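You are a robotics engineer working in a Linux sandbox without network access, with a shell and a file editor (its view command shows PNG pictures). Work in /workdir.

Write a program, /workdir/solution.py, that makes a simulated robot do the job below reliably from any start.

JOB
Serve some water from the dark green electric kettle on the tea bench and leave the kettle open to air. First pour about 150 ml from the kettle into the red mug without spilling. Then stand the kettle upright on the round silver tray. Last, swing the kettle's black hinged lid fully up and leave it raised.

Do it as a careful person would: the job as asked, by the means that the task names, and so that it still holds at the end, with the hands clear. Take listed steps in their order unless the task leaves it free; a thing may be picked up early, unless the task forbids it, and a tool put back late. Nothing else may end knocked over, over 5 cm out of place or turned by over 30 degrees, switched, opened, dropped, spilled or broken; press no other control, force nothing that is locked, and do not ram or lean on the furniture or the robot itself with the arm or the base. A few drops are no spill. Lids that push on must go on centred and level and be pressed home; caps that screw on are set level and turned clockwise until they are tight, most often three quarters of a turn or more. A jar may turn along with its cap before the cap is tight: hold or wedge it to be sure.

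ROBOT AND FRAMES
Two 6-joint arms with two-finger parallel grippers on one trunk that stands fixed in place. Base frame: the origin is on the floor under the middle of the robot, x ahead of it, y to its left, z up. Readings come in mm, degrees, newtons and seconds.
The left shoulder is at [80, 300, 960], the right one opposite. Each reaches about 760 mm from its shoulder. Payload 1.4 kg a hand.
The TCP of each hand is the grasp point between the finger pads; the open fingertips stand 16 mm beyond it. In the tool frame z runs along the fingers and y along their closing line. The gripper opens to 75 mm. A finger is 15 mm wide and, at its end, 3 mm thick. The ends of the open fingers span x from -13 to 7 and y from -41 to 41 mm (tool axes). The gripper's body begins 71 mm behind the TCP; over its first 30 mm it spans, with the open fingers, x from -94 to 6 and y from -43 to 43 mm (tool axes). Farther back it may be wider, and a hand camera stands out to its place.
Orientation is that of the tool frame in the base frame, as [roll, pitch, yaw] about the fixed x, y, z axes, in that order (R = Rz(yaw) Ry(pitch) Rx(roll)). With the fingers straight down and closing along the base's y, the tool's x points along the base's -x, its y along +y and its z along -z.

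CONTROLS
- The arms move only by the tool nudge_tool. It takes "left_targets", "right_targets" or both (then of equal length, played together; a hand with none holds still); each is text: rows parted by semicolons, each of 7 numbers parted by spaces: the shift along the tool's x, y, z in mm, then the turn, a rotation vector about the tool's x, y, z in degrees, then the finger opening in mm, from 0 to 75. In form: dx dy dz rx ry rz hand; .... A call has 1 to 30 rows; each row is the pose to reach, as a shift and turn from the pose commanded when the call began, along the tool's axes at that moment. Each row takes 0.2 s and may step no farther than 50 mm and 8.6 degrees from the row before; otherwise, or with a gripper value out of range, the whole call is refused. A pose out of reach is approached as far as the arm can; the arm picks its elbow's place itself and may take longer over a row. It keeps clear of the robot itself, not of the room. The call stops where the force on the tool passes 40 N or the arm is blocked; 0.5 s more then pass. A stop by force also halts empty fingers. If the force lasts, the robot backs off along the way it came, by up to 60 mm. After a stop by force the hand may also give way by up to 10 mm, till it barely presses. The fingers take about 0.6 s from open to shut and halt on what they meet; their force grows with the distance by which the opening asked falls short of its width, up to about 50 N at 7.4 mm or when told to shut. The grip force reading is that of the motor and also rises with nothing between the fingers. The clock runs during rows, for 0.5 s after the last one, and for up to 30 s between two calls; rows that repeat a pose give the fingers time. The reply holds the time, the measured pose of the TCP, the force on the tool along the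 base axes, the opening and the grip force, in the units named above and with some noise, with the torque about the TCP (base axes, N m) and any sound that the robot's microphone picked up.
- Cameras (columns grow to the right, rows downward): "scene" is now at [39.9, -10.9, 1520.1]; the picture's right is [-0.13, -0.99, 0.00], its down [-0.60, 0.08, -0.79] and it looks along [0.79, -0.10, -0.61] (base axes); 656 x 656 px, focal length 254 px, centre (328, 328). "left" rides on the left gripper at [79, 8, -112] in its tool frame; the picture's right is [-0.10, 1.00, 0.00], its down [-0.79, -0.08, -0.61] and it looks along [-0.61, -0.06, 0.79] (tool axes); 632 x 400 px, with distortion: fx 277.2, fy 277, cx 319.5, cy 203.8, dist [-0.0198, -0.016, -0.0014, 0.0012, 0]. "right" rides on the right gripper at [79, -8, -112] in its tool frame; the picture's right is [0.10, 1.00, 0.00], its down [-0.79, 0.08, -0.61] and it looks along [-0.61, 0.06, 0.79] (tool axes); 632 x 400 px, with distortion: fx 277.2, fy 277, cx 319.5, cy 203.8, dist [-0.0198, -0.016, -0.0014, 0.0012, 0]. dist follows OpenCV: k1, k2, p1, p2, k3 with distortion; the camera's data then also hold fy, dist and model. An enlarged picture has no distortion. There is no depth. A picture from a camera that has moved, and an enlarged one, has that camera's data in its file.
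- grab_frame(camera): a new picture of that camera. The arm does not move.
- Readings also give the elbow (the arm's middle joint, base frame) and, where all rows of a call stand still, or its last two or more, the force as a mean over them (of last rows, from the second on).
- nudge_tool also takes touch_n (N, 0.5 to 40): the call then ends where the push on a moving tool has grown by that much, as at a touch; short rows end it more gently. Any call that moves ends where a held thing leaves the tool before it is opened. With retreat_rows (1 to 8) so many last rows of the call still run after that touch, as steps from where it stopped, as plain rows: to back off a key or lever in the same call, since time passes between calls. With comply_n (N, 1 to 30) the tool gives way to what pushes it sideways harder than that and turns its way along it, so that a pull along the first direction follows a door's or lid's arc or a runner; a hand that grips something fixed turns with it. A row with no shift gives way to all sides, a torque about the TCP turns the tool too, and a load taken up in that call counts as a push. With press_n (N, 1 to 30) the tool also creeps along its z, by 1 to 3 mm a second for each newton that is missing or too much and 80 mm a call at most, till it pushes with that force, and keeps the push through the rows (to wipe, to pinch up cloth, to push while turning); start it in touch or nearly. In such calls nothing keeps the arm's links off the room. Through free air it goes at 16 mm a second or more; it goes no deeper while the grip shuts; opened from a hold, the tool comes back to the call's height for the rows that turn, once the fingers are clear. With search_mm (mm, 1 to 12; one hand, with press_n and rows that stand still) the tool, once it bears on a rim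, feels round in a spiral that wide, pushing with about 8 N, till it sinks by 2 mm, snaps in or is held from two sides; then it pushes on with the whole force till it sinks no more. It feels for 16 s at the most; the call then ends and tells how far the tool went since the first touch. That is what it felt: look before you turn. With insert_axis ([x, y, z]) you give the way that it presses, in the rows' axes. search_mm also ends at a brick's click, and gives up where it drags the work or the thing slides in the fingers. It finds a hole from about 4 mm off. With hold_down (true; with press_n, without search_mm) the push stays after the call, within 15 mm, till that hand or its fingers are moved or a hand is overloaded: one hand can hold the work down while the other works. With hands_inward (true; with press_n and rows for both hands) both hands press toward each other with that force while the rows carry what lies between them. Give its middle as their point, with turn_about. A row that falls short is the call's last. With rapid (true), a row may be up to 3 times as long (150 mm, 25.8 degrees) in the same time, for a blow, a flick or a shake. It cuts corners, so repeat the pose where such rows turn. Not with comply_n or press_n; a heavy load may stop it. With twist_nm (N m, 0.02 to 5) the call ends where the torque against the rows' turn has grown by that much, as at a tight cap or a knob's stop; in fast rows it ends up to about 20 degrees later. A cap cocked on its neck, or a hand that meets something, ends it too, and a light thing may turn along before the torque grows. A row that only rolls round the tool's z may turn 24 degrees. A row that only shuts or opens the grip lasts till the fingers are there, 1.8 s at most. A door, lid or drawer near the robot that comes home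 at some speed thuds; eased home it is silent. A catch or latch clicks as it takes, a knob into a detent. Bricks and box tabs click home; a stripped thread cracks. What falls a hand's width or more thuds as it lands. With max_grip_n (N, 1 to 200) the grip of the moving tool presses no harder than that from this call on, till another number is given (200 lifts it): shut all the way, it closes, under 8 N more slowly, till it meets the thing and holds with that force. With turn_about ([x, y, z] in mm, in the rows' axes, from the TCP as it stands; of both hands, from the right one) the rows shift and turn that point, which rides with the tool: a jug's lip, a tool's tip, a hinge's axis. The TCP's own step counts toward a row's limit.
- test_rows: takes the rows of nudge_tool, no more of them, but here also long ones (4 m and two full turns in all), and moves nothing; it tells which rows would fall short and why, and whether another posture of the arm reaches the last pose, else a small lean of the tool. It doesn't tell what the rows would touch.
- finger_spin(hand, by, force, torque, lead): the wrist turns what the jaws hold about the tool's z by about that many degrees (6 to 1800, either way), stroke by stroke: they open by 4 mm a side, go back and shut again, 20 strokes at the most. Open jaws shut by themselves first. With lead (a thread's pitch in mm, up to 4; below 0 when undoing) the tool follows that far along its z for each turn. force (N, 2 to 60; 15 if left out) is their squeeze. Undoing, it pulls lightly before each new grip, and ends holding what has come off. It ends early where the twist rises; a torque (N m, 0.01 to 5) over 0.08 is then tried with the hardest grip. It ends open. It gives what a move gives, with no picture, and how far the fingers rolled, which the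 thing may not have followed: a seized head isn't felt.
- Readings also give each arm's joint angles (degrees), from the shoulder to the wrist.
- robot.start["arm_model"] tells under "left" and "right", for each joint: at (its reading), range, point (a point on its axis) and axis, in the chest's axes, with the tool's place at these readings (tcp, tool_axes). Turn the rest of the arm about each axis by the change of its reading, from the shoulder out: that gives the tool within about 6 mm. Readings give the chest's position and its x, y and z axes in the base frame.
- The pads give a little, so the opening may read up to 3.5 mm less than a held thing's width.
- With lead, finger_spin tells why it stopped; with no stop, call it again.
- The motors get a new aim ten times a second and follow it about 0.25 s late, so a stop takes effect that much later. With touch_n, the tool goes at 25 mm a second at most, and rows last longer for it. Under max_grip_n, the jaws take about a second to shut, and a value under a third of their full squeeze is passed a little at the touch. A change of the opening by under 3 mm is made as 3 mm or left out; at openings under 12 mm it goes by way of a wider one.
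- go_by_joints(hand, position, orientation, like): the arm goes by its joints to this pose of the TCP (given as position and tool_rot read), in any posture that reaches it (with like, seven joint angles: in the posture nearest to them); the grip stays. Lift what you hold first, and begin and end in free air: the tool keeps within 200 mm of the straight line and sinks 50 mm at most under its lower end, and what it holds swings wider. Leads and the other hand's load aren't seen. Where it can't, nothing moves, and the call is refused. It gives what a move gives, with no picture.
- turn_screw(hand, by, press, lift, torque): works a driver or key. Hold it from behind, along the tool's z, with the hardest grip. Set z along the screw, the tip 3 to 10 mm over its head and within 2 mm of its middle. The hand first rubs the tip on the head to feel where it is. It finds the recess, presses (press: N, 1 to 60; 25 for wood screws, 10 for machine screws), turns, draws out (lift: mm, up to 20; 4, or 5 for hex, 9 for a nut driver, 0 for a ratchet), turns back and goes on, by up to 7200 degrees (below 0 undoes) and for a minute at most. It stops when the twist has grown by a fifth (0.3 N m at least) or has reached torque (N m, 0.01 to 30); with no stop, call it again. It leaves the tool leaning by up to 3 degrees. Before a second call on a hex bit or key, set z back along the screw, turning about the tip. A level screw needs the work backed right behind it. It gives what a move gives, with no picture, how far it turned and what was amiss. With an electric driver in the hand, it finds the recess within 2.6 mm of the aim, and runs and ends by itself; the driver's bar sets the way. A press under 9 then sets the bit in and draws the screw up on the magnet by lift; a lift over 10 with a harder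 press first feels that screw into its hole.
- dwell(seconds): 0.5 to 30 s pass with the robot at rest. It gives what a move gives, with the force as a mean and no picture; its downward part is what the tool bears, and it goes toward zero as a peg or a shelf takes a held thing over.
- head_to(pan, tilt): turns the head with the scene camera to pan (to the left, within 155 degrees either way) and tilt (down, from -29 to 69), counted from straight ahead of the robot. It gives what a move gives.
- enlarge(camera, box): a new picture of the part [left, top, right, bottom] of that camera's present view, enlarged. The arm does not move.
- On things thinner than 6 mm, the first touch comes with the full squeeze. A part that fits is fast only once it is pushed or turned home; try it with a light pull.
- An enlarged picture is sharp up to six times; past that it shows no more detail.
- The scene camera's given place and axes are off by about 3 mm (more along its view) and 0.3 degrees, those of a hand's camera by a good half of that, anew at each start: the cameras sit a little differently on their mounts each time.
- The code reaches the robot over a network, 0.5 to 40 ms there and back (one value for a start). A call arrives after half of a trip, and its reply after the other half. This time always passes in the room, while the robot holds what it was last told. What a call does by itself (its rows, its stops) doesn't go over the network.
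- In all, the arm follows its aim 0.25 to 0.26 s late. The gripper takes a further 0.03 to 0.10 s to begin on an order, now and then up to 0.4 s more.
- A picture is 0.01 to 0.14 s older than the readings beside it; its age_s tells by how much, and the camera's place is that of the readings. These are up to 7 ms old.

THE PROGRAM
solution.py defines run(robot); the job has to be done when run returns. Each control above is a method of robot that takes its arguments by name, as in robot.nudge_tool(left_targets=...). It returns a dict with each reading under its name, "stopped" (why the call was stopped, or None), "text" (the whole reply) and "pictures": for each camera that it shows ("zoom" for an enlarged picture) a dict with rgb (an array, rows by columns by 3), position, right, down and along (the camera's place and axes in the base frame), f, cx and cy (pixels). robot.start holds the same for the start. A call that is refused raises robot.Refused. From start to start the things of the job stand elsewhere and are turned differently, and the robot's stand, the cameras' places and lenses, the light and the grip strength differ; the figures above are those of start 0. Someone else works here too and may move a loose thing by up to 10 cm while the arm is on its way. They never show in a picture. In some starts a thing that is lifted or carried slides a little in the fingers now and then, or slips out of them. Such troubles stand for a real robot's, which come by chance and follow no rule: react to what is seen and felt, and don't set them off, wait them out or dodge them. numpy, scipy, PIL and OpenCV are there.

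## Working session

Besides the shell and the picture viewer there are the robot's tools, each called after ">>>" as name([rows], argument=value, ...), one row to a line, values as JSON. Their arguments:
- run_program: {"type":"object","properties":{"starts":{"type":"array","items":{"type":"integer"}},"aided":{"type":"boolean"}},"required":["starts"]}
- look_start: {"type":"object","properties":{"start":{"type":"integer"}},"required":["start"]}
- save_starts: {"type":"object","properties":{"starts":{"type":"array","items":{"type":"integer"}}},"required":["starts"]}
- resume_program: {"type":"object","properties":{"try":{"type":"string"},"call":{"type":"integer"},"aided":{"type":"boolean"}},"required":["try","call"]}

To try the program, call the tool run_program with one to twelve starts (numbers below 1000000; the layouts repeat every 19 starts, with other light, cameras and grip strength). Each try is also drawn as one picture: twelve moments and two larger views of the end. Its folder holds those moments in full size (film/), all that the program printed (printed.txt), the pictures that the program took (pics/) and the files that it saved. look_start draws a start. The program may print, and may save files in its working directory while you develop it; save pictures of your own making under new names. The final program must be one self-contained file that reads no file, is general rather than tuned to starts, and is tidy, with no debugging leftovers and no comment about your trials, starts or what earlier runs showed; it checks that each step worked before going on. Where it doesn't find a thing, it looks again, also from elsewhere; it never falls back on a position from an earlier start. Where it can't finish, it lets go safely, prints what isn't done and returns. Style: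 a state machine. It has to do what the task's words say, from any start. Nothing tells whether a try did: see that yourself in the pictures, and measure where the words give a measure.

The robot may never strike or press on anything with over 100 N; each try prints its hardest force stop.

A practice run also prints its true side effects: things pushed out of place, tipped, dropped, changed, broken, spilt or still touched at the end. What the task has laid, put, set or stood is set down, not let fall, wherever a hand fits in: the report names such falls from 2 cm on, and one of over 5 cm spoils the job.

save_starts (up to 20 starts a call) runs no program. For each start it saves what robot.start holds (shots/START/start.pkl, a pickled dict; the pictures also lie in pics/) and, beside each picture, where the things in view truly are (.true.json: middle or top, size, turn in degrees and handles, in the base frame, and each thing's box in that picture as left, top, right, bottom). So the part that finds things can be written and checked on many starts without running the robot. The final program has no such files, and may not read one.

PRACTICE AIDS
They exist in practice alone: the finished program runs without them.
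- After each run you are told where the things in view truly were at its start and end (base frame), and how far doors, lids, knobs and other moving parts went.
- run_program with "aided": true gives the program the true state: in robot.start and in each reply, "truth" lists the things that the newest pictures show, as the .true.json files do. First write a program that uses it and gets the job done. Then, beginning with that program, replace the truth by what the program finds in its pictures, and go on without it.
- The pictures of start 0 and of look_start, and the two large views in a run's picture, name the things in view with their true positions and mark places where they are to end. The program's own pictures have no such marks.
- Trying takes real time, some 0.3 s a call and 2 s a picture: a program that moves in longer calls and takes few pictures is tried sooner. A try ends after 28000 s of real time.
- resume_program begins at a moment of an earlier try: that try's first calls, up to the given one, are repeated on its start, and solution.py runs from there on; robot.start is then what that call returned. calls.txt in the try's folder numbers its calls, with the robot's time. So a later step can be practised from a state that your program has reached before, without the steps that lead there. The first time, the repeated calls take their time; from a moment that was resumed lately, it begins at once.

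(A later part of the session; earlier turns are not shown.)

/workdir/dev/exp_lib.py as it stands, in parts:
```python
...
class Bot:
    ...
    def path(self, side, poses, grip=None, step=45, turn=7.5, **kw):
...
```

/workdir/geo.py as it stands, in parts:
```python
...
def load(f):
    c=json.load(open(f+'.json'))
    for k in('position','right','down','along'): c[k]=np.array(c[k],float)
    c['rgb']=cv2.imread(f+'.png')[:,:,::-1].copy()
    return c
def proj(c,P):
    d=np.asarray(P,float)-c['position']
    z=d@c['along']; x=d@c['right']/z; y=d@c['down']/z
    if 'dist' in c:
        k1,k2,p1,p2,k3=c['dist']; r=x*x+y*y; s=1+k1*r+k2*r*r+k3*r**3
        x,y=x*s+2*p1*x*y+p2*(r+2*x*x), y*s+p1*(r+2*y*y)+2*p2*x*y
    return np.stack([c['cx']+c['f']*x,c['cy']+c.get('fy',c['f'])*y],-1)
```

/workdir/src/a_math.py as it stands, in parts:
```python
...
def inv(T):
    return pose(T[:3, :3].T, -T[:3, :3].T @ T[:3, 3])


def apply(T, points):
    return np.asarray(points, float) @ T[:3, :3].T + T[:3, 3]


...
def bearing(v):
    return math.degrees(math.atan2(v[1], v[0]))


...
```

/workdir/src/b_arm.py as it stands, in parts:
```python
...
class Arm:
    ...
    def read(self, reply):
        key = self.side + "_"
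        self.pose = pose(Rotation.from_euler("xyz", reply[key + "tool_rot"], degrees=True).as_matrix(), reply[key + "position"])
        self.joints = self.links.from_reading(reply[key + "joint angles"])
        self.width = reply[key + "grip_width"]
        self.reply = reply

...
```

```bash
cd /workdir; cat dev/e8lib.py; cat dev/e7.py | head -120; cat dev/e12.py; cat dev/ana.py | head -40; cat geo.py; cat mont.py
```

```text
SPOUT = np.array([-82.0, 0, 195])
def carried(links, G, point, place, tilt, wrist):
    """The kettle's pose with its point at the place, tilted, and turned so that the wrist yaw is as given."""
    R = rot([0, 1, 0], -tilt)
    T = pose(R, -R @ point) @ G
    back = -apply(T, [-links.OFFSET, 0, -links.HAND])
    yaw = wrist - bearing(T[:3, 2])
    aside = (rot(UP, yaw) @ back)[1]
    d = np.asarray(place) - links.base
    yaw += bearing(d) - math.degrees(math.asin(aside / math.hypot(d[0], d[1])))
    R = rot(UP, yaw) @ R
    return pose(R, place - R @ point)
def pour(links, G, m, t, wrist, fix=np.zeros(3)):
    z = max(125, 195 * math.cos(math.radians(t)) + np.interp(t, [0, 45], [60, 35]))
    K = carried(links, G, SPOUT, m + z * UP, t, wrist)
    return carried(links, G, SPOUT, m + z * UP + np.interp(t, [0, 50], [85, 14]) * heading(bearing(K[:, 1]) - 90) + fix, t, wrist)
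def best_view(links, target, az):
    s = links.sign
    C = pose(Rotation.from_matrix(np.array([[-0.10 * s, 1.0, 0], [-0.79, -0.08 * s, -0.61], [-0.61, -0.06 * s, 0.79]]).T).as_matrix(), [79, 8 * s, -112])
    def res(q):
        T = links.tool(q); c = T @ C
        d = target - c[:3, 3]; x, y, z = c[:3, :3].T @ d
        el = math.degrees(math.atan2(-d[2], math.hypot(d[0], d[1])))
        return [max(0, 62 - el) / 10, (bearing(-d) - az) / 10, 50 * max(0, abs(x / z) - 0.85), 50 * max(0, abs(y / z + 0.33) - 0.2), max(0, 230 - np.linalg.norm(d)) / 10, max(0, 1100 - T[2, 3]) / 10]
    best = None
    for roll in (-100, -60, 60, 100):
        for wy in (-30, 30):
            r = least_squares(res, [bearing(target - links.base), 40, 50, 30, wy, roll], bounds=([-140, -80, 30, -82, -82, -112], [140, 110, 170, 82, 82, 112]), max_nfev=40, x_scale=10)
            if best is None or r.cost < best.cost: best = r
    return best.x, np.array(res(best.x))
SPOUT = np.array([-82.0, 0, 195])
HAND = np.array([[-3, 30, 5, 16], [-3, -30, 5, 16], [-22, 32, -28, 28], [-22, -32, -28, 28], [-44, 0, -75, 62], [-44, 0, -125, 48], [-70, 0, -166, 45], [-44, 0, -175, 40],
                 [95, 0, -127, 22], [45, 0, -110, 20.0]])
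KETTLE = np.array([[0, 0, 45, 85], [0, 0, 110, 75], [0, 0, 170, 70], [-15, 0, 215, 20], [-70, 0, 185, 18], [112, 0, 60, 22], [120, 0, 112, 22], [108, 0, 170, 24], [56, -101, 26, 20.0]])
def balls(T, B):
    return np.column_stack([apply(T, B[:, :3]), B[:, 3]])
def arm_balls(links, q):
    o, _, T = links.chain(q)
    return np.vstack([balls(T, HAND), [[*(o[2] * (1 - s) + o[3] * s), 40] for s in (0, .25, .5, .75, 1)]])
def room(A, B):
    return (np.linalg.norm(A[:, None, :3] - B[None, :, :3], axis=2) - A[:, None, 3] - B[None, :, 3]).min()
def view(arm, target, obstacles, elev=60, far=260):
    s = -arm.links.sign
    C = pose(np.array([[0.10 * s, 1.0, 0], [-0.79, 0.08 * s, -0.61], [-0.61, 0.06 * s, 0.79]]).T, [79, -8 * s, -112])
    C[:3, :3] = Rotation.from_matrix(C[:3, :3]).as_matrix()
    best = None
    for az in range(0, 360, 20):
        sight = -(heading(az) * math.cos(math.radians(elev)) + UP * math.sin(math.radians(elev)))
        eye = target - far * sight
        line = np.array([[*(target - d * sight), 25] for d in (90, 130, 170)])
        R0 = np.column_stack([np.cross(sight, UP) / np.linalg.norm(np.cross(sight, UP)), np.zeros(3), sight]); R0[:, 1] = np.cross(sight, R0[:, 0])
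        for u in (-28, 0, 28):
            for spin in range(0, 360, 20):
                T = pose(R0 @ rot(UP, spin) @ rot([0, 1, 0], u) @ rot([1, 0, 0], -16), eye) @ inv(C)
                q = arm.links.solve(T)
                m = arm.links.margin(q)
                if m < 5: continue
                score = min(m, 15) + min(room(arm_balls(arm.links, q), obstacles), 60) + min(room(line, obstacles), 20) - abs(u) / 10
                if best is None or score > best[0]: best = score, q, az, u
    print("view", best)
    return best[1]
def pour(m, yaw, t):
    R = rot(UP, yaw) @ rot([0, 1, 0], -t)
    z = 920 + max(130, 195 * math.cos(math.radians(t)) + np.interp(t, [0, 45], [60, 32]))
    tip = np.array([*(m + np.interp(t, [0, 50], [85, 12]) * heading(yaw))[:2], z])
    return pose(R, tip - R @ SPOUT)
def run(robot):
    L, R = Arm(robot, "left"), Arm(robot, "right")
    ready(L, 10); ready(R, -30)
    robot.head_to(pan=0, tilt=45)
    r = robot.grab_frame(camera="scene"); cam = r["pictures"]["scene"]
    M = true_mug(r); m = M[:3, 3]
    Gm = inv(M) @ pose(hand_axes(-3, 40), m + 36 * heading(-93) + 84 * UP)
    R.swing(R.links.solve(shift(z=50) @ M @ Gm), Arm.FREE, 40); R.settle()
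    R.line(M @ Gm, Arm.GENTLE); R.settle(); R.fingers(0); show(R, "mug shut")
    zoom(robot, cam, m + 80 * UP, 90); robot.grab_frame(camera="right")
    print(true_mug(robot.grab_frame(camera="scene"))[:3, 3])
    R.centre = apply(inv(Gm), [0, 0, 45])
    R.bear(3, shift(z=30) @ M @ Gm); show(R, "mug up"); print(thing(R.reply, "mug"), R.reply["right_wrist_force"], R.reply["right_torque"])
    M2 = standing([535, -45, 922], bearing(M[:, 0]) + 25)
    R.line(shift(z=30) @ M2 @ Gm, Arm.GENTLE); R.settle(); show(R, "mug over"); print(thing(R.reply, "mug"))
    R.line(M2 @ Gm, Arm.GENTLE); R.bear(0, shift(z=-2) @ M2 @ Gm); print(thing(R.reply, "mug"))
    R.fingers(40); R.line(shift(z=70) @ R.goal, Arm.GENTLE); print(thing(R.reply, "mug"))
    m = true_mug(R.reply)[:3, 3]
    K = true_kettle(r); K = standing([*K[:2, 3], 920], bearing(K[:, 0]))
    G = pose(hand_axes(90), [121, 0, 126]) @ shift(z=14)
    yaw = 168
    obst = np.vstack([balls(pour(m, yaw, t), KETTLE) for t in (20, 50, 80)] + [arm_balls(L.links, L.links.solve(pour(m, yaw, t) @ G)) for t in (20, 50, 80)] + [[[*(m + 60 * UP), 60]]])
    R.swing(view(R, m + 80 * UP, obst), Arm.FREE, 75); R.settle()
    hand = robot.grab_frame(camera="right")["pictures"]["right"]; robot.grab_frame(camera="scene")
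    L.swing(np.array([-50, -55, 135, 20, 0, 0.0]), Arm.FREE, 54)
    L.swing(L.links.solve(shift(z=10) @ K @ G @ shift(z=-70)), Arm.FREE)
    L.settle()
    L.line(K @ G, Arm.GENTLE); L.settle()
    L.fingers(0); inhand(L, G, "shut")
    L.centre = apply(inv(G), [10, 0, 70])
    L.bear(6.5); inhand(L, G, "bear")
    k = K[:3, 3] + [-10, 0, 0]
    for y0, y1 in ((270, 235), (235, 200), (200, 188)):
        L.follow([standing(k, y) @ G for y in np.linspace(y0, y1, 10)], Arm.LOADED); inhand(L, G, "turn"); print(bearing(true_kettle(L.reply)[:, 0]))
    L.bear(10.5, shift(z=20) @ L.goal); inhand(L, G, "lift")
    L.line(shift(z=70) @ L.goal, Arm.LOADED); inhand(L, G, "lift")
    L.line(pour(m, yaw, 0) @ G, Arm.LOADED); L.settle(); K = inhand(L, G, "at mug")
    last = 0
    for t in (30, 45, 50):
        m2 = m + [*(L.pose @ inv(G))[:3, :3] @ SPOUT + (L.pose @ inv(G))[:3, 3] - apply(K, SPOUT)] * np.array([1, 1, 0])
        s = math.sin(math.radians(t))
        L.centre = apply(inv(G), [10 - 20 * s, 0, 70 + 10 * s])
        L.follow([pour(m2, yaw, a) @ G for a in np.linspace(last, t, 8)], Arm.LOADED); L.settle(3, 2); last = t
        K = inhand(L, G, "tilt %d" % t); print("   spout", apply(K, SPOUT) - m, L.reply["heard"] if "heard" in L.reply else "")
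        zoom(robot, hand, m + 90 * UP, 90, "right"); robot.grab_frame(camera="scene")
    robot.grab_frame(camera="right"); zoom(robot, cam, m + 150 * UP, 200)
    save([L, R], m=m, m2=m2, G=G, yaw=yaw, hand=hand, cam=cam)
def run(robot):
    L, R = Arm(robot, "left"), Arm(robot, "right")
    ready(L, 40); ready(R, -30)
    robot.head_to(pan=0, tilt=45)
    r = robot.grab_frame(camera="scene"); cam = r["pictures"]["scene"]
    K, M, t = true_kettle(r), true_mug(r), np.array(thing(r, "serving tray")["centre"])
    pics = dict(scene=cam)
    for name, p, size in (("kettle", apply(K, [0, 0, 110]), 175), ("mug", apply(M, [0, 0, 55]), 90), ("tray", t, 150)):
        pics[name] = zoom(robot, cam, p, size)["pictures"]["zoom"]
    pickle.dump(dict(pics=pics, K=K, M=M, tray=t, truth=r["truth"]), open("data.pkl", "wb"))
import sys,json; sys.path.insert(0,'dev')
from base import *
np.set_printoptions(precision=0,suppress=True,linewidth=200)
KP=np.array([80,80,80,10,10,10.])
def layouts():
    out=[]
    for i in range(19):
        t={x['name']:{**x,'centre':x.get('centre',x.get('top'))} for x in json.load(open(f'shots/{i}/pics/000_scene.true.json'))['things']}
        k=t['kettle']; c=np.array(k['centre'])-29*heading(k['yaw']); c[2]=920
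        m=t['mug']; mc=np.array(m['centre'])-19.5*heading(m['yaw']); mc[2]=920
        tr=np.array(t['serving tray']['centre']); tr[2]=920
        out.append((pose(rot(UP,k['yaw']),c),mc,tr,t['spoons drawer']['centre'][0]))
    return out
def torques(k,q,P,W):
    sh,el,fo,wr,T=k.chain(q)
    left=heading(q[0]+90); z=T[:3,2]
    link=(wr-fo)/74; x0=np.cross(left,link)
    F=np.array([0,0,-W])
    return np.array([0]+[np.cross(P-o,F)@a for o,a in((sh,left),(el,left),(fo,left),(wr,-x0),(wr,z))])/1000
def lag(k,T,P,W):
    q=k.ik(T)
    if k.margin(q)<3: return None
    qc=q-np.degrees(torques(k,q,P,W)/KP)
    if k.margin(qc)<2: return None
    return gap(k.fk(qc),T)[0],q
def grasp(a,p,h=140): return pose(level_tool(180+a,p),[121,0,h])
if __name__=='__main__':
  for i,(K,m,tr,dx) in enumerate(layouts()):
    s=f'{i:2d} K{K[:2,3]} yaw {math.degrees(math.atan2(K[1,0],K[0,0])):5.0f} mug{m[:2]} tray{tr[:2]} dx {dx}'
    K=K.copy(); K[2,3]+=30
    print(s)
    for side in('left','right'):
        k=Kin(side); s='     '+side[0]
        for a in(-90,-70,-50,-30,0,30,50,70,90):
            best=None
            for p in(0,15,30,45):
                r=lag(k,K@grasp(a,p),apply(K,[10,0,70]),11)
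                if r and(best is None or r[0]<best[0]): best=(r[0],p)
            s+=f' {a}:'+('%3.0f(%2d)'%best if best else '   -   ')
        print(s)
import json, numpy as np, cv2
def load(f):
    c=json.load(open(f+'.json'))
    for k in('position','right','down','along'): c[k]=np.array(c[k],float)
    c['rgb']=cv2.imread(f+'.png')[:,:,::-1].copy()
    return c
def proj(c,P):
    d=np.asarray(P,float)-c['position']
    z=d@c['along']; x=d@c['right']/z; y=d@c['down']/z
    if 'dist' in c:
        k1,k2,p1,p2,k3=c['dist']; r=x*x+y*y; s=1+k1*r+k2*r*r+k3*r**3
        x,y=x*s+2*p1*x*y+p2*(r+2*x*x), y*s+p1*(r+2*y*y)+2*p2*x*y
    return np.stack([c['cx']+c['f']*x,c['cy']+c.get('fy',c['f'])*y],-1)
import sys
from PIL import Image, ImageDraw
def mont(files, out, cols=3, w=656, gamma=1.0):
    ims=[]
    for f in files:
        im=Image.open(f).convert('RGB')
        im=im.resize((w,int(im.height*w/im.width)),Image.LANCZOS)
        if gamma!=1: im=im.point(lambda v:int(255*(v/255)**gamma))
        ImageDraw.Draw(im).text((3,3),'/'.join(f.split('/')[-3:]),fill=(255,255,0))
        ims.append(im)
    h=max(i.height for i in ims)
    rows=(len(ims)+cols-1)//cols
    W=Image.new('RGB',(cols*w,rows*h))
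    for j,im in enumerate(ims): W.paste(im,((j%cols)*w,(j//cols)*h))
    W.save(out)
if __name__=='__main__':
    mont(sys.argv[5:],sys.argv[1],int(sys.argv[2]),int(sys.argv[3]),float(sys.argv[4]))
```

```bash
cd /workdir; cat dev/e8.py; echo ------; cat dev/e11.py; echo -----; cat dev/embed.py; ls shots/0 shots/0/pics; cat shots/0/pics/000_scene.true.json | head -c 3500
```

```text
def run(robot):
    L, R = Arm(robot, "left"), Arm(robot, "right")
    ready(L, 40); ready(R, -10)
    robot.head_to(pan=0, tilt=45)
    r = robot.grab_frame(camera="scene"); cam = r["pictures"]["scene"]
    m = true_mug(r)[:3, 3]
    K = true_kettle(r); K = standing([*K[:2, 3], 920], bearing(K[:, 0]))
    G = pose(hand_axes(90), [121, 0, 126]) @ shift(z=14)
    R.swing(np.array([50, -55, 135, 20, -40, 0.0]), Arm.FREE, 54)
    R.swing(R.links.solve(shift(z=10) @ K @ G @ shift(z=-70)), Arm.FREE)
    R.settle()
    R.line(K @ G, Arm.GENTLE); R.settle()
    R.fingers(0); inhand(R, G, "shut")
    R.centre = apply(inv(G), [10, 0, 70])
    R.bear(6); inhand(R, G, "bear")
    O = np.zeros(3)
    K1 = carried(R.links, G, O, K[:3, 3] + [-30, -10, 0], 0, -76)
    R.follow([T @ G for T in between(K, K1)], Arm.LOADED); inhand(R, G, "turn")
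    R.bear(10.5, shift(z=20) @ R.goal); inhand(R, G, "lift")
    K2 = pour(R.links, G, m, 0, -76)
    R.line(shift(z=50) @ R.goal, Arm.LOADED)
    R.follow([carried(R.links, G, O, (K1[:3, 3] + 70 * UP) * (1 - s) + K2[:3, 3] * s, 0, -76) @ G for s in np.linspace(0, 1, 30)], Arm.LOADED); R.settle(3, 2)
    K = inhand(R, G, "at mug")
    last = 0
    for t in (30, 45, 50):
        fix = apply(R.pose @ inv(G), SPOUT) - apply(K, SPOUT)
        s = math.sin(math.radians(t))
        R.centre = apply(inv(G), [10 - 20 * s, 0, 70 + 10 * s])
        R.follow([pour(R.links, G, m, a, -76, fix) @ G for a in np.linspace(last, t, 8)], Arm.LOADED); R.settle(3, 2); last = t
        K = inhand(R, G, "tilt %d" % t); print("   spout", apply(K, SPOUT) - m, "fix", fix, R.reply.get("heard"))
    q, e = best_view(L.links, m + 98 * UP, 100); print(q, e)
    L.swing(np.array([10, -20, 70, 40, 0, 0.0]), Arm.FREE)
    L.swing(np.array([-20, 15, 40, 40, 0, q[5]]), Arm.FREE)
    L.swing(q, Arm.FREE)
    hand = robot.grab_frame(camera="left")["pictures"]["left"]
    zoom(robot, hand, m + 110 * UP, 100, "left")
    robot.grab_frame(camera="scene"); zoom(robot, cam, m + 150 * UP, 200)
    R.read(robot.dwell(seconds=0.5))
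    save([L, R], m=m, G=G, fix=fix, hand=hand, cam=cam)
------
def lidnow(r):
    return thing(r, "kettle lid")["now"]
def run(robot):
    L, R = Arm(robot, "left"), Arm(robot, "right")
    r = robot.grab_frame(camera="scene"); cam = r["pictures"]["scene"]
    K = true_kettle(r); O = np.zeros(3)
    K = standing(K[:3, 3], bearing(K[:, 0]))
    N = pose(hand_axes(90, 10), [-15, 0, 218]) @ shift(z=5)
    L.swing(L.links.solve(K @ shift(z=35) @ N), Arm.FREE, 55); L.settle()
    for dz in (15, 5, 0, -5, -10, -15):
        L.line(K @ shift(z=dz) @ N, Arm.CREEP); show(L, "dz %d" % dz); print(L.reply["left_wrist_force"])
    L.fingers(0); show(L, "knob")
    N = shift(z=-5) @ N
    for a in (0, 5, 10, 20, 30, 40, 50, 60, 70, 80, 90):
        L.line(K @ shift(59.3, 0, 199) @ pose(rot([0, 1, 0], a), O) @ shift(-59.3, 0, -199) @ N, Arm.CREEP)
        Kt = true_kettle(L.reply)
        print(a, "lid", lidnow(L.reply), "K", Kt[:3, 3] - K[:3, 3], "lean %.1f" % lean(Kt), "err", L.pose[:3, 3] - L.goal[:3, 3], L.reply["left_wrist_force"], L.reply["left_torque"], L.width, L.reply.get("heard"), "knob", apply(inv(L.pose), thing(L.reply, "kettle lid")["handles"][0]))
    zoom(robot, cam, apply(K, [0, 0, 200]), 160)
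    L.fingers(45); L.line(L.goal @ shift(z=-80), Arm.GENTLE)
    r = robot.dwell(seconds=3); print(lidnow(r))
    zoom(robot, cam, apply(K, [0, 0, 200]), 160)
-----
import sys,pickle,base64
a,more=pickle.load(open(sys.argv[1],'rb'))
for v in more.values():
    if isinstance(v,dict) and 'rgb' in v: v['shape']=v.pop('rgb').shape
print('''
def restore(robot):
    import base64
    a, more = pickle.loads(base64.b64decode("%s"))
    for v in more.values():
        if isinstance(v, dict) and "shape" in v: v["rgb"] = np.zeros(v["shape"], np.uint8)
    arms = [Arm(robot, "left"), Arm(robot, "right")]
    for arm in arms: vars(arm).update(a[arm.side])
    return arms[0], arms[1], more
''' % base64.b64encode(pickle.dumps((a,more))).decode())
shots/0:
pics
start.pkl

shots/0/pics:
000_left.json
000_left.png
000_left.true.json
000_right.json
000_right.png
000_right.true.json
000_scene.json
000_scene.png
000_scene.true.json
{"time_s": 0.0, "things": [{"name": "kettle", "centre": [564.0, 151.0, 1018.0], "size": [219.0, 156.0, 196.0], "yaw": -174.0, "tilt": 0, "foot_top_z": [920.0, 1116.0], "handles": [[471.0, 142.0, 1033.0]], "box": [218, 311, 280, 402]}, {"name": "mug", "centre": [613.0, -351.0, 969.0], "size": [117.0, 78.0, 98.0], "yaw": 30.0, "tilt": 0, "foot_top_z": [920.0, 1018.0], "handles": [[657.0, -325.0, 976.0]], "box": [396, 331, 432, 369]}, {"name": "serving tray", "top": [531.0, -153.0, 922.0], "size": [140.0, 140.0], "yaw": 94.0}, {"name": "kettle lid", "centre": [592.0, 153.0, 1119.0], "handles": [[608.0, 155.0, 1142.0]], "moves": "turns", "axis": [0.1, -1.0, 0.0], "pivot": [534.0, 148.0, 1119.0], "now": -0.0, "shut_open": [0.0, 82.0], "box": [218, 313, 264, 343]}, {"name": "kettle switch", "centre": [531.0, 245.0, 942.0], "handles": [[528.0, 249.0, 946.0]], "moves": "turns",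 "axis": [-0.82, -0.58, 0.0], "pivot": [553.0, 213.0, 942.0], "now": -0.0, "shut_open": [0.0, 14.0], "box": [211, 385, 230, 398]}, {"name": "serving tray", "centre": [531.0, -153.0, 930.0], "size": [230.0, 230.0, 20.0], "yaw": 94.0, "tilt": 0, "foot_top_z": [920.0, 940.0], "box": [317, 352, 396, 414]}, {"name": "tokens drawer", "centre": [628.0, -430.0, 764.0], "handles": [[450.0, -430.0, 762.0]], "moves": "slides", "axis": [-1.0, 0.0, 0.0], "now": 0.0, "shut_open": [0.0, 336.0], "box": [369, 404, 493, 434]}, {"name": "spoons drawer", "centre": [628.0, 21.0, 764.0], "handles": [[450.0, 21.0, 762.0]], "moves": "slides", "axis": [-1.0, 0.0, 0.0], "now": 0.0, "shut_open": [0.0, 336.0], "box": [225, 415, 372, 450]}]}
```

```bash
cd /workdir; python3 - <<'E'
import pickle,numpy as np,cv2
for s in (19,24,32,33):
    d=pickle.load(open(f'runs/025_start{s}/data.pkl','rb'))
    print(s,{k:(v['rgb'].shape,round(v['f'])) for k,v in d['pics'].items()}, d['pics']['kettle'].keys())
    for k,v in d['pics'].items(): cv2.imwrite(f'/tmp/{s}_{k}.png',v['rgb'][:,:,::-1])
E
python3 mont.py /tmp/m.png 4 480 0.8 /tmp/19_scene.png /tmp/19_kettle.png /tmp/19_mug.png /tmp/19_tray.png /tmp/24_scene.png /tmp/24_kettle.png /tmp/24_mug.png /tmp/24_tray.png /tmp/32_scene.png /tmp/32_kettle.png /tmp/32_mug.png /tmp/32_tray.png; python3 dev/ana.py 2>/dev/null | grep K
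```

```text
19 {'scene': ((656, 656, 3), 248), 'kettle': ((656, 656, 3), 1369), 'mug': ((656, 656, 3), 2809), 'tray': ((656, 656, 3), 1662)} dict_keys(['position', 'right', 'down', 'along', 'f', 'cx', 'cy', 'age_s', 'rgb'])
24 {'scene': ((656, 656, 3), 284), 'kettle': ((656, 656, 3), 1228), 'mug': ((656, 656, 3), 2629), 'tray': ((656, 656, 3), 1609)} dict_keys(['position', 'right', 'down', 'along', 'f', 'cx', 'cy', 'age_s', 'rgb'])
32 {'scene': ((656, 656, 3), 304), 'kettle': ((656, 656, 3), 1313), 'mug': ((656, 656, 3), 2626), 'tray': ((656, 656, 3), 1501)} dict_keys(['position', 'right', 'down', 'along', 'f', 'cx', 'cy', 'age_s', 'rgb'])
33 {'scene': ((656, 656, 3), 283), 'kettle': ((656, 656, 3), 1159), 'mug': ((656, 656, 3), 2346), 'tray': ((656, 656, 3), 1495)} dict_keys(['position', 'right', 'down', 'along', 'f', 'cx', 'cy', 'age_s', 'rgb'])
 0 K[593. 154.] yaw  -174 mug[ 596. -361.] tray[ 531. -153.] dx 628.0
 1 K[550. 178.] yaw   -90 mug[ 536. -327.] tray[550. -60.] dx 528.0
 2 K[567. 256.] yaw   -88 mug[ 625. -318.] tray[ 572. -102.] dx 628.0
 3 K[624. 216.] yaw  -179 mug[ 657. -201.] tray[611.  -8.] dx 628.0
 4 K[503. 154.] yaw    91 mug[ 565. -284.] tray[550. -60.] dx 528.0
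 5 K[485. 235.] yaw  -163 mug[ 520. -336.] tray[494. -93.] dx 528.0
 6 K[500. 228.] yaw   -90 mug[ 491. -257.] tray[500. -10.] dx 478.0
 7 K[554. 275.] yaw  -178 mug[ 580. -288.] tray[650. -60.] dx 628.0
 8 K[466. 253.] yaw   166 mug[ 484. -290.] tray[ 488. -102.] dx 528.0
 9 K[444. 221.] yaw    92 mug[ 504. -245.] tray[438. -21.] dx 528.0
10 K[531. 142.] yaw  -174 mug[ 545. -344.] tray[ 600. -110.] dx 578.0
11 K[550. 128.] yaw   -90 mug[ 516. -388.] tray[ 550. -110.] dx 528.0
12 K[597. 184.] yaw   176 mug[ 616. -411.] tray[ 610. -148.] dx 628.0
13 K[550. 178.] yaw   -90 mug[ 516. -333.] tray[ 426. -117.] dx 528.0
14 K[435. 216.] yaw   -95 mug[ 417. -314.] tray[422. -88.] dx 478.0
15 K[482. 154.] yaw  -178 mug[ 497. -283.] tray[550. -60.] dx 528.0
16 K[550. 178.] yaw   -90 mug[ 523. -314.] tray[550. -60.] dx 528.0
17 K[435. 220.] yaw   169 mug[ 478. -279.] tray[500. -60.] dx 478.0
18 K[567. 232.] yaw   164 mug[ 556. -320.] tray[597. -14.] dx 628.0
```

View /tmp/m.png

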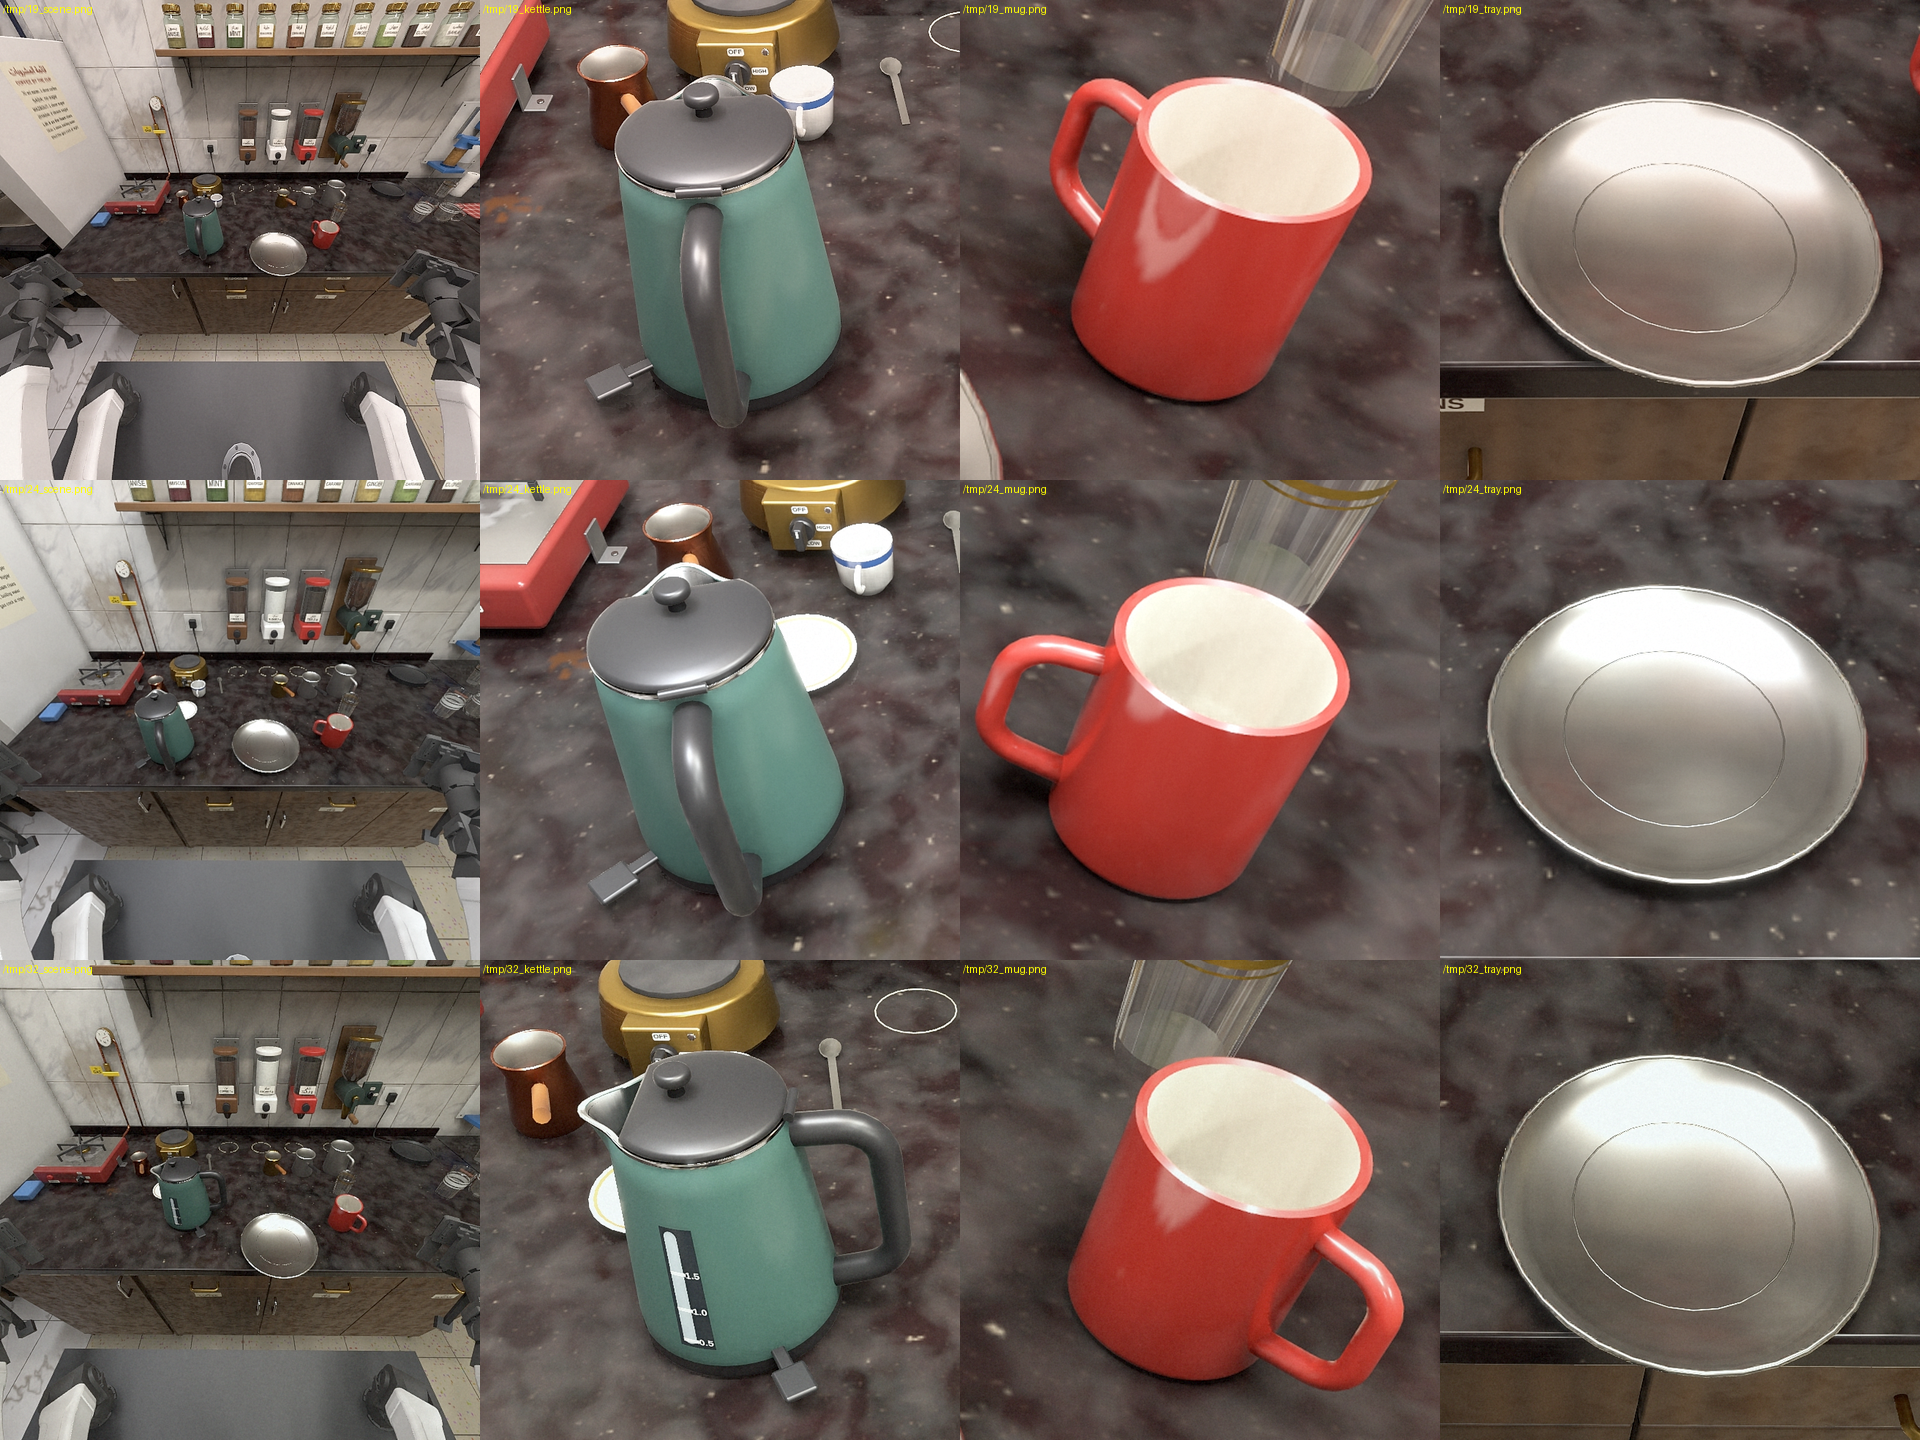

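```bash
cd /workdir; for d in runs/01[0-9]* runs/02[0-4]*; do echo $d $(ls $d/pics | grep png | grep -v '^000' | tr '\n' ' ' | cut -c1-300); done
```

```text
runs/010_start1
runs/011_start3 008_scene.png 011_zoom.png 015_zoom.png 019_zoom.png 022_zoom.png 026_zoom.png
runs/012_start1
runs/013_start1
runs/014_start1 005_scene.png 006_zoom.png 013_zoom.png 014_left.png 015_scene.png 018_zoom.png 019_scene.png
runs/015_start1 005_scene.png 012_zoom.png 013_right.png 014_scene.png 027_right.png 028_scene.png
runs/016_start1 005_scene.png 012_zoom.png 013_right.png 014_scene.png
runs/017_start1 005_scene.png 032_left.png 033_zoom.png 034_scene.png 035_zoom.png
runs/018_start1 041_zoom.png 043_zoom.png 044_scene.png 047_zoom.png 050_zoom.png 051_scene.png 054_zoom.png 056_zoom.png 057_scene.png 060_zoom.png 062_zoom.png 063_scene.png 066_zoom.png 068_zoom.png 069_scene.png 072_zoom.png 074_zoom.png 075_scene.png 078_zoom.png 080_zoom.png 081_scene.png
runs/019_start1
runs/020_start1 040_left.png 044_zoom.png 045_scene.png 048_zoom.png 049_scene.png 052_zoom.png 053_scene.png 056_zoom.png 057_scene.png 060_zoom.png 061_scene.png 064_zoom.png 065_scene.png 069_zoom.png 070_scene.png 073_zoom.png 074_scene.png 077_zoom.png 078_scene.png
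runs/021_start1 082_scene.png 083_left.png 085_zoom.png 087_zoom.png 088_scene.png 090_zoom.png 092_zoom.png 093_scene.png 095_zoom.png 097_zoom.png 098_scene.png 100_zoom.png 102_zoom.png 103_scene.png 105_zoom.png 107_zoom.png 108_scene.png 110_zoom.png 112_zoom.png 113_scene.png 115_zoom.png 117_zoom.png 118_sce
runs/022_start1 134_scene.png 136_left.png 138_zoom.png 141_zoom.png 142_scene.png 144_zoom.png 146_zoom.png 147_scene.png 149_zoom.png 151_zoom.png 152_scene.png 154_zoom.png 156_zoom.png 157_scene.png 159_zoom.png 161_zoom.png 162_scene.png 164_zoom.png 166_zoom.png 167_scene.png 169_zoom.png 171_zoom.png 172_sce
runs/023_start1 188_zoom.png 193_scene.png 207_left.png 210_left.png 211_scene.png 212_zoom.png 227_zoom.png 231_zoom.png
runs/024_start1 209_scene.png 235_zoom.png 239_zoom.pngls: cannot access 'runs/010_start1/pics': No such file or directory
ls: cannot access 'runs/012_start1/pics': No such file or directory
ls: cannot access 'runs/013_start1/pics': No such file or directory
ls: cannot access 'runs/019_start1/pics': No such file or directory
```

```bash
cd /workdir; python3 mont.py /tmp/m.png 3 632 0.8 runs/014_start1/pics/014_left.png runs/015_start1/pics/013_right.png runs/023_start1/pics/207_left.png runs/022_start1/pics/136_left.png runs/022_start1/pics/141_zoom.png runs/022_start1/pics/166_zoom.png; cat runs/022_start1/pics/141_zoom.json; cat runs/022_start1/pics/136_left.json; ls runs/022_start1/pics | head -20
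```

```text
{"position": [568.2, -40.6, 1306.2], "right": [-0.3925, -0.2059, 0.8964], "down": [-0.893, 0.3187, -0.3178], "along": [-0.2202, -0.9252, -0.3089], "f": 934.0, "cx": 806.0, "cy": 122.1, "age_s": 0.03}{"position": [568.1, -40.7, 1306.3], "right": [-0.3928, -0.2059, 0.8962], "down": [-0.8929, 0.3186, -0.3181], "along": [-0.2201, -0.9252, -0.309], "f": 277.2, "cx": 319.5, "cy": 203.8, "fy": 277.0, "dist": [-0.0198, -0.016, -0.0014, 0.0012, 0], "model": "radial", "age_s": 0.049}134_scene.json
134_scene.png
136_left.json
136_left.png
138_zoom.json
138_zoom.png
141_zoom.json
141_zoom.png
142_scene.json
142_scene.png
144_zoom.json
144_zoom.png
146_zoom.json
146_zoom.png
147_scene.json
147_scene.png
149_zoom.json
149_zoom.png
151_zoom.json
151_zoom.png
```

View /tmp/m.png

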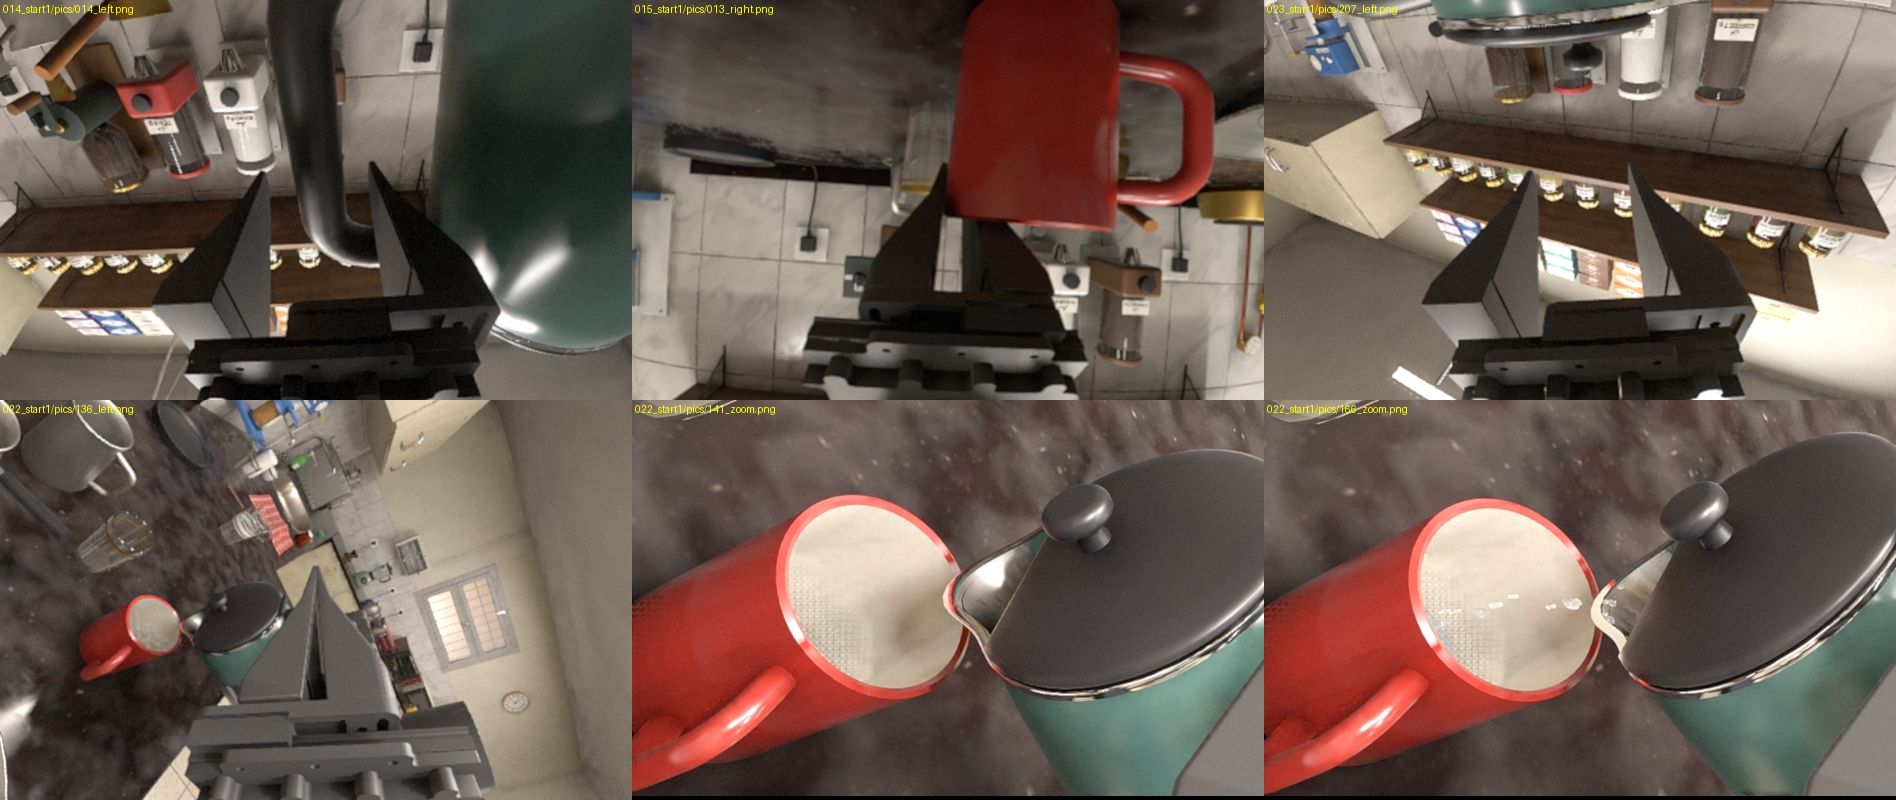

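```bash
cd /workdir; cat > dev/ov0.py <<'E'
import pickle,numpy as np,cv2,sys
sys.path.insert(0,'.')
from geo import proj
exec(open('src/a_math.py').read())
d=pickle.load(open('runs/025_start32/data.pkl','rb'))
c=d['pics']['kettle']; K=d['K']
print(K[:3,3],bearing(K[:,0]))
S=2
im=cv2.resize((255*(c['rgb']/255.)**0.7).astype(np.uint8)[:,:,::-1],None,fx=S,fy=S,interpolation=cv2.INTER_CUBIC)
def draw(P,col):
    for u,v in (proj(c,apply(K,P))+0.5)*S-0.5: cv2.circle(im,(int(round(u)),int(round(v))),1,col,-1)
def circ(r,z,x=0): return [[x+r*math.cos(a),r*math.sin(a),z] for a in np.linspace(0,2*np.pi,90)]
draw(circ(78,0),(0,0,255)); draw(circ(60,196),(0,0,255)); draw(circ(12.5,222,-15),(0,0,255))
for x in range(-90,141,10):
    for z in range(0,231,10):
        if x>60 or x<-50 and z>150: draw([[x,0,z]],(0,255,255) if x%50 and z%50 else (255,0,255))
cv2.imwrite('/tmp/m.png',im[180:1260,220:1260])
E
python3 dev/ov0.py
```

```text
[550.07458476 177.83705705 920.01302509] -90.15103765949199
```

View /tmp/m.png

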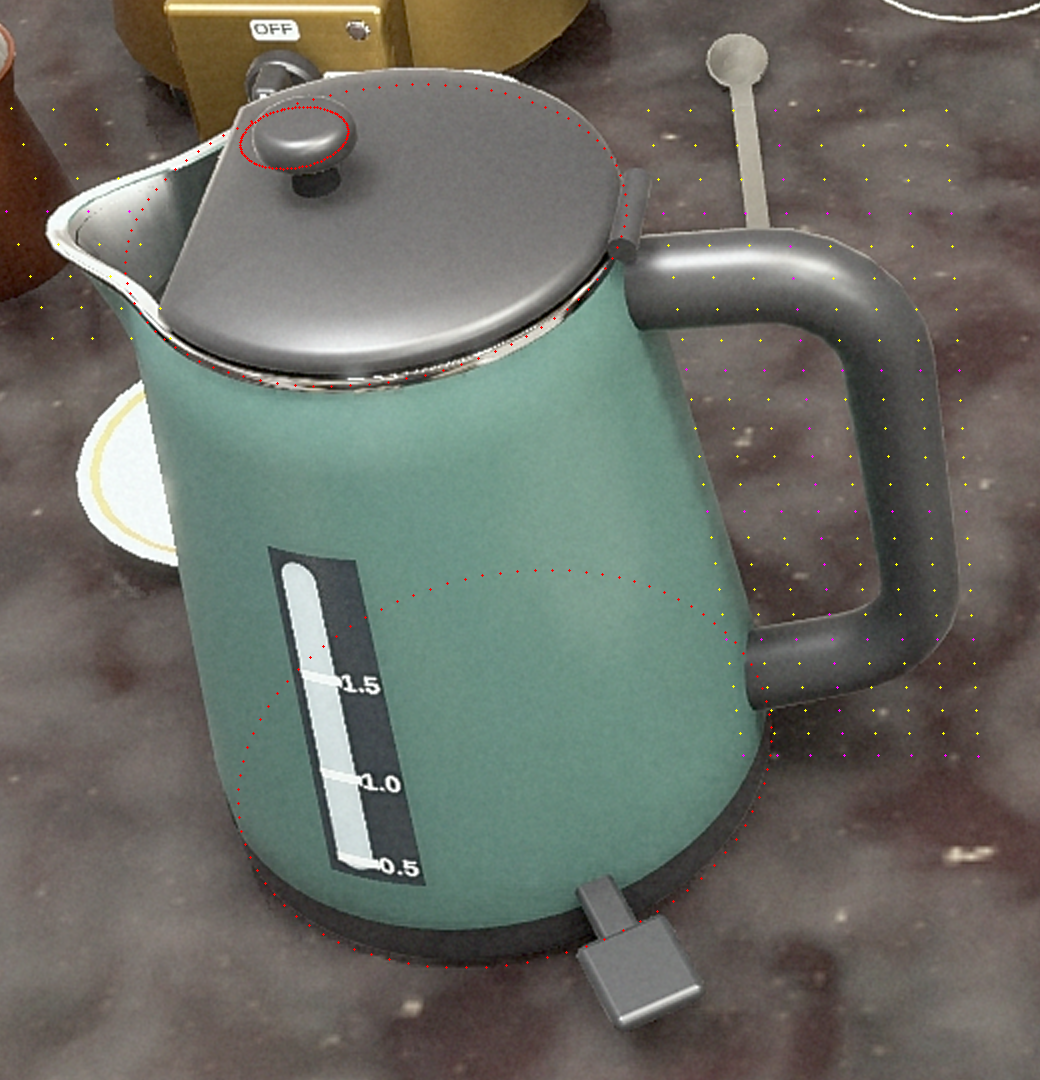

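```bash
cd /workdir; cat > dev/ov1.py <<'E'
import pickle,numpy as np,cv2,sys
exec(open('src/a_math.py').read())
np.set_printoptions(precision=1,suppress=True)
d=pickle.load(open('runs/025_start32/data.pkl','rb'))
c=d['pics']['kettle']; K=d['K']
def ray(u,v):
    u,v=(u+220+.5)/2-.5,(v+180+.5)/2-.5
    r=np.array(c['along'])+np.array(c['right'])*(u-c['cx'])/c['f']+np.array(c['down'])*(v-c['cy'])/c['f']
    return apply(inv(K),c['position']), K[:3,:3].T@r
def atz(z,*uv):
    for u,v in uv:
        o,r=ray(u,v); p=o+r*(z-o[2])/r[2]; print('  ',p,'r %.1f az %.1f'%(math.hypot(*p[:2]),bearing(p)))
def cone(*uv):
    for u,v in uv:
        o,r=ray(u,v); P=o+np.arange(400,900,.2)[:,None]*r
        p=P[np.argmax(np.hypot(P[:,0],P[:,1])<79.5-P[:,2]*0.1)]; print('  ',p,'az %.1f'%bearing(p))
def aty(*uv):
    for u,v in uv:
        o,r=ray(u,v); print('  ',o+r*(0-o[1])/r[1])
print('gauge'); cone((268,547),(356,561),(426,886),(332,869))
print('foot, top'); cone((480,928),(330,392),(500,358))
print('paddle'); atz(28,(580,948),(662,918),(700,985),(622,1018),(578,882),(607,876))
print('chord'); atz(200,(160,312),(243,105),(400,366),(620,200),(420,69))
print('spout'); atz(195,(48,230),(70,265),(115,295),(160,340),(200,360),(75,198),(150,170),(230,128))
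print('knob'); aty((305,135),(254,135),(357,135),(317,190))
E
python3 dev/ov1.py
```

```text
gauge
   [-24.9 -60.  144.5] az -112.6
   [ -2.6 -64.8 144.7] az -92.3
   [ -4.  -76.   33.4] az -93.0
   [-30.6 -69.7  32.7] az -113.7
foot, top
   [  7.9 -77.3  16.8] az -84.1
   [  0.4 -60.  194.2] az -89.6
   [ 37.1 -47.2 193.6] az -51.8
paddle
   [ 38.9 -92.3  28. ] r 100.2 az -67.2
   [ 59.4 -82.3  28. ] r 101.5 az -54.2
   [  72.  -104.2   28. ] r 126.7 az -55.4
   [  53.  -114.8   28. ] r 126.4 az -65.2
   [ 35.1 -70.2  28. ] r 78.5 az -63.4
   [ 42.7 -68.1  28. ] r 80.4 az -57.9
chord
   [-42.5 -38.5 200. ] r 57.4 az -137.9
   [-42.7  44.7 200. ] r 61.9 az 133.7
   [ 17.1 -57.6 200. ] r 60.1 az -73.5
   [ 58.9   5.  200. ] r 59.1 az 4.9
   [ -0.6  61.  200. ] r 61.0 az 90.5
spout
   [-80.9  -0.9 195. ] r 80.9 az -179.3
   [-71.6 -14.6 195. ] r 73.1 az -168.5
   [-57.7 -26.  195. ] r 63.3 az -155.7
   [-42.7 -42.6 195. ] r 60.4 az -135.1
   [-31.6 -49.8 195. ] r 59.0 az -122.4
   [-77.9  12.  195. ] r 78.8 az 171.2
   [-62.3  23.7 195. ] r 66.7 az 159.2
   [-46.5  41.8 195. ] r 62.5 az 138.1
knob
   [-12.3   0.  222.6]
   [-24.4   0.  222.6]
   [  0.1   0.  222.6]
   [-12.8   0.  206.5]
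```

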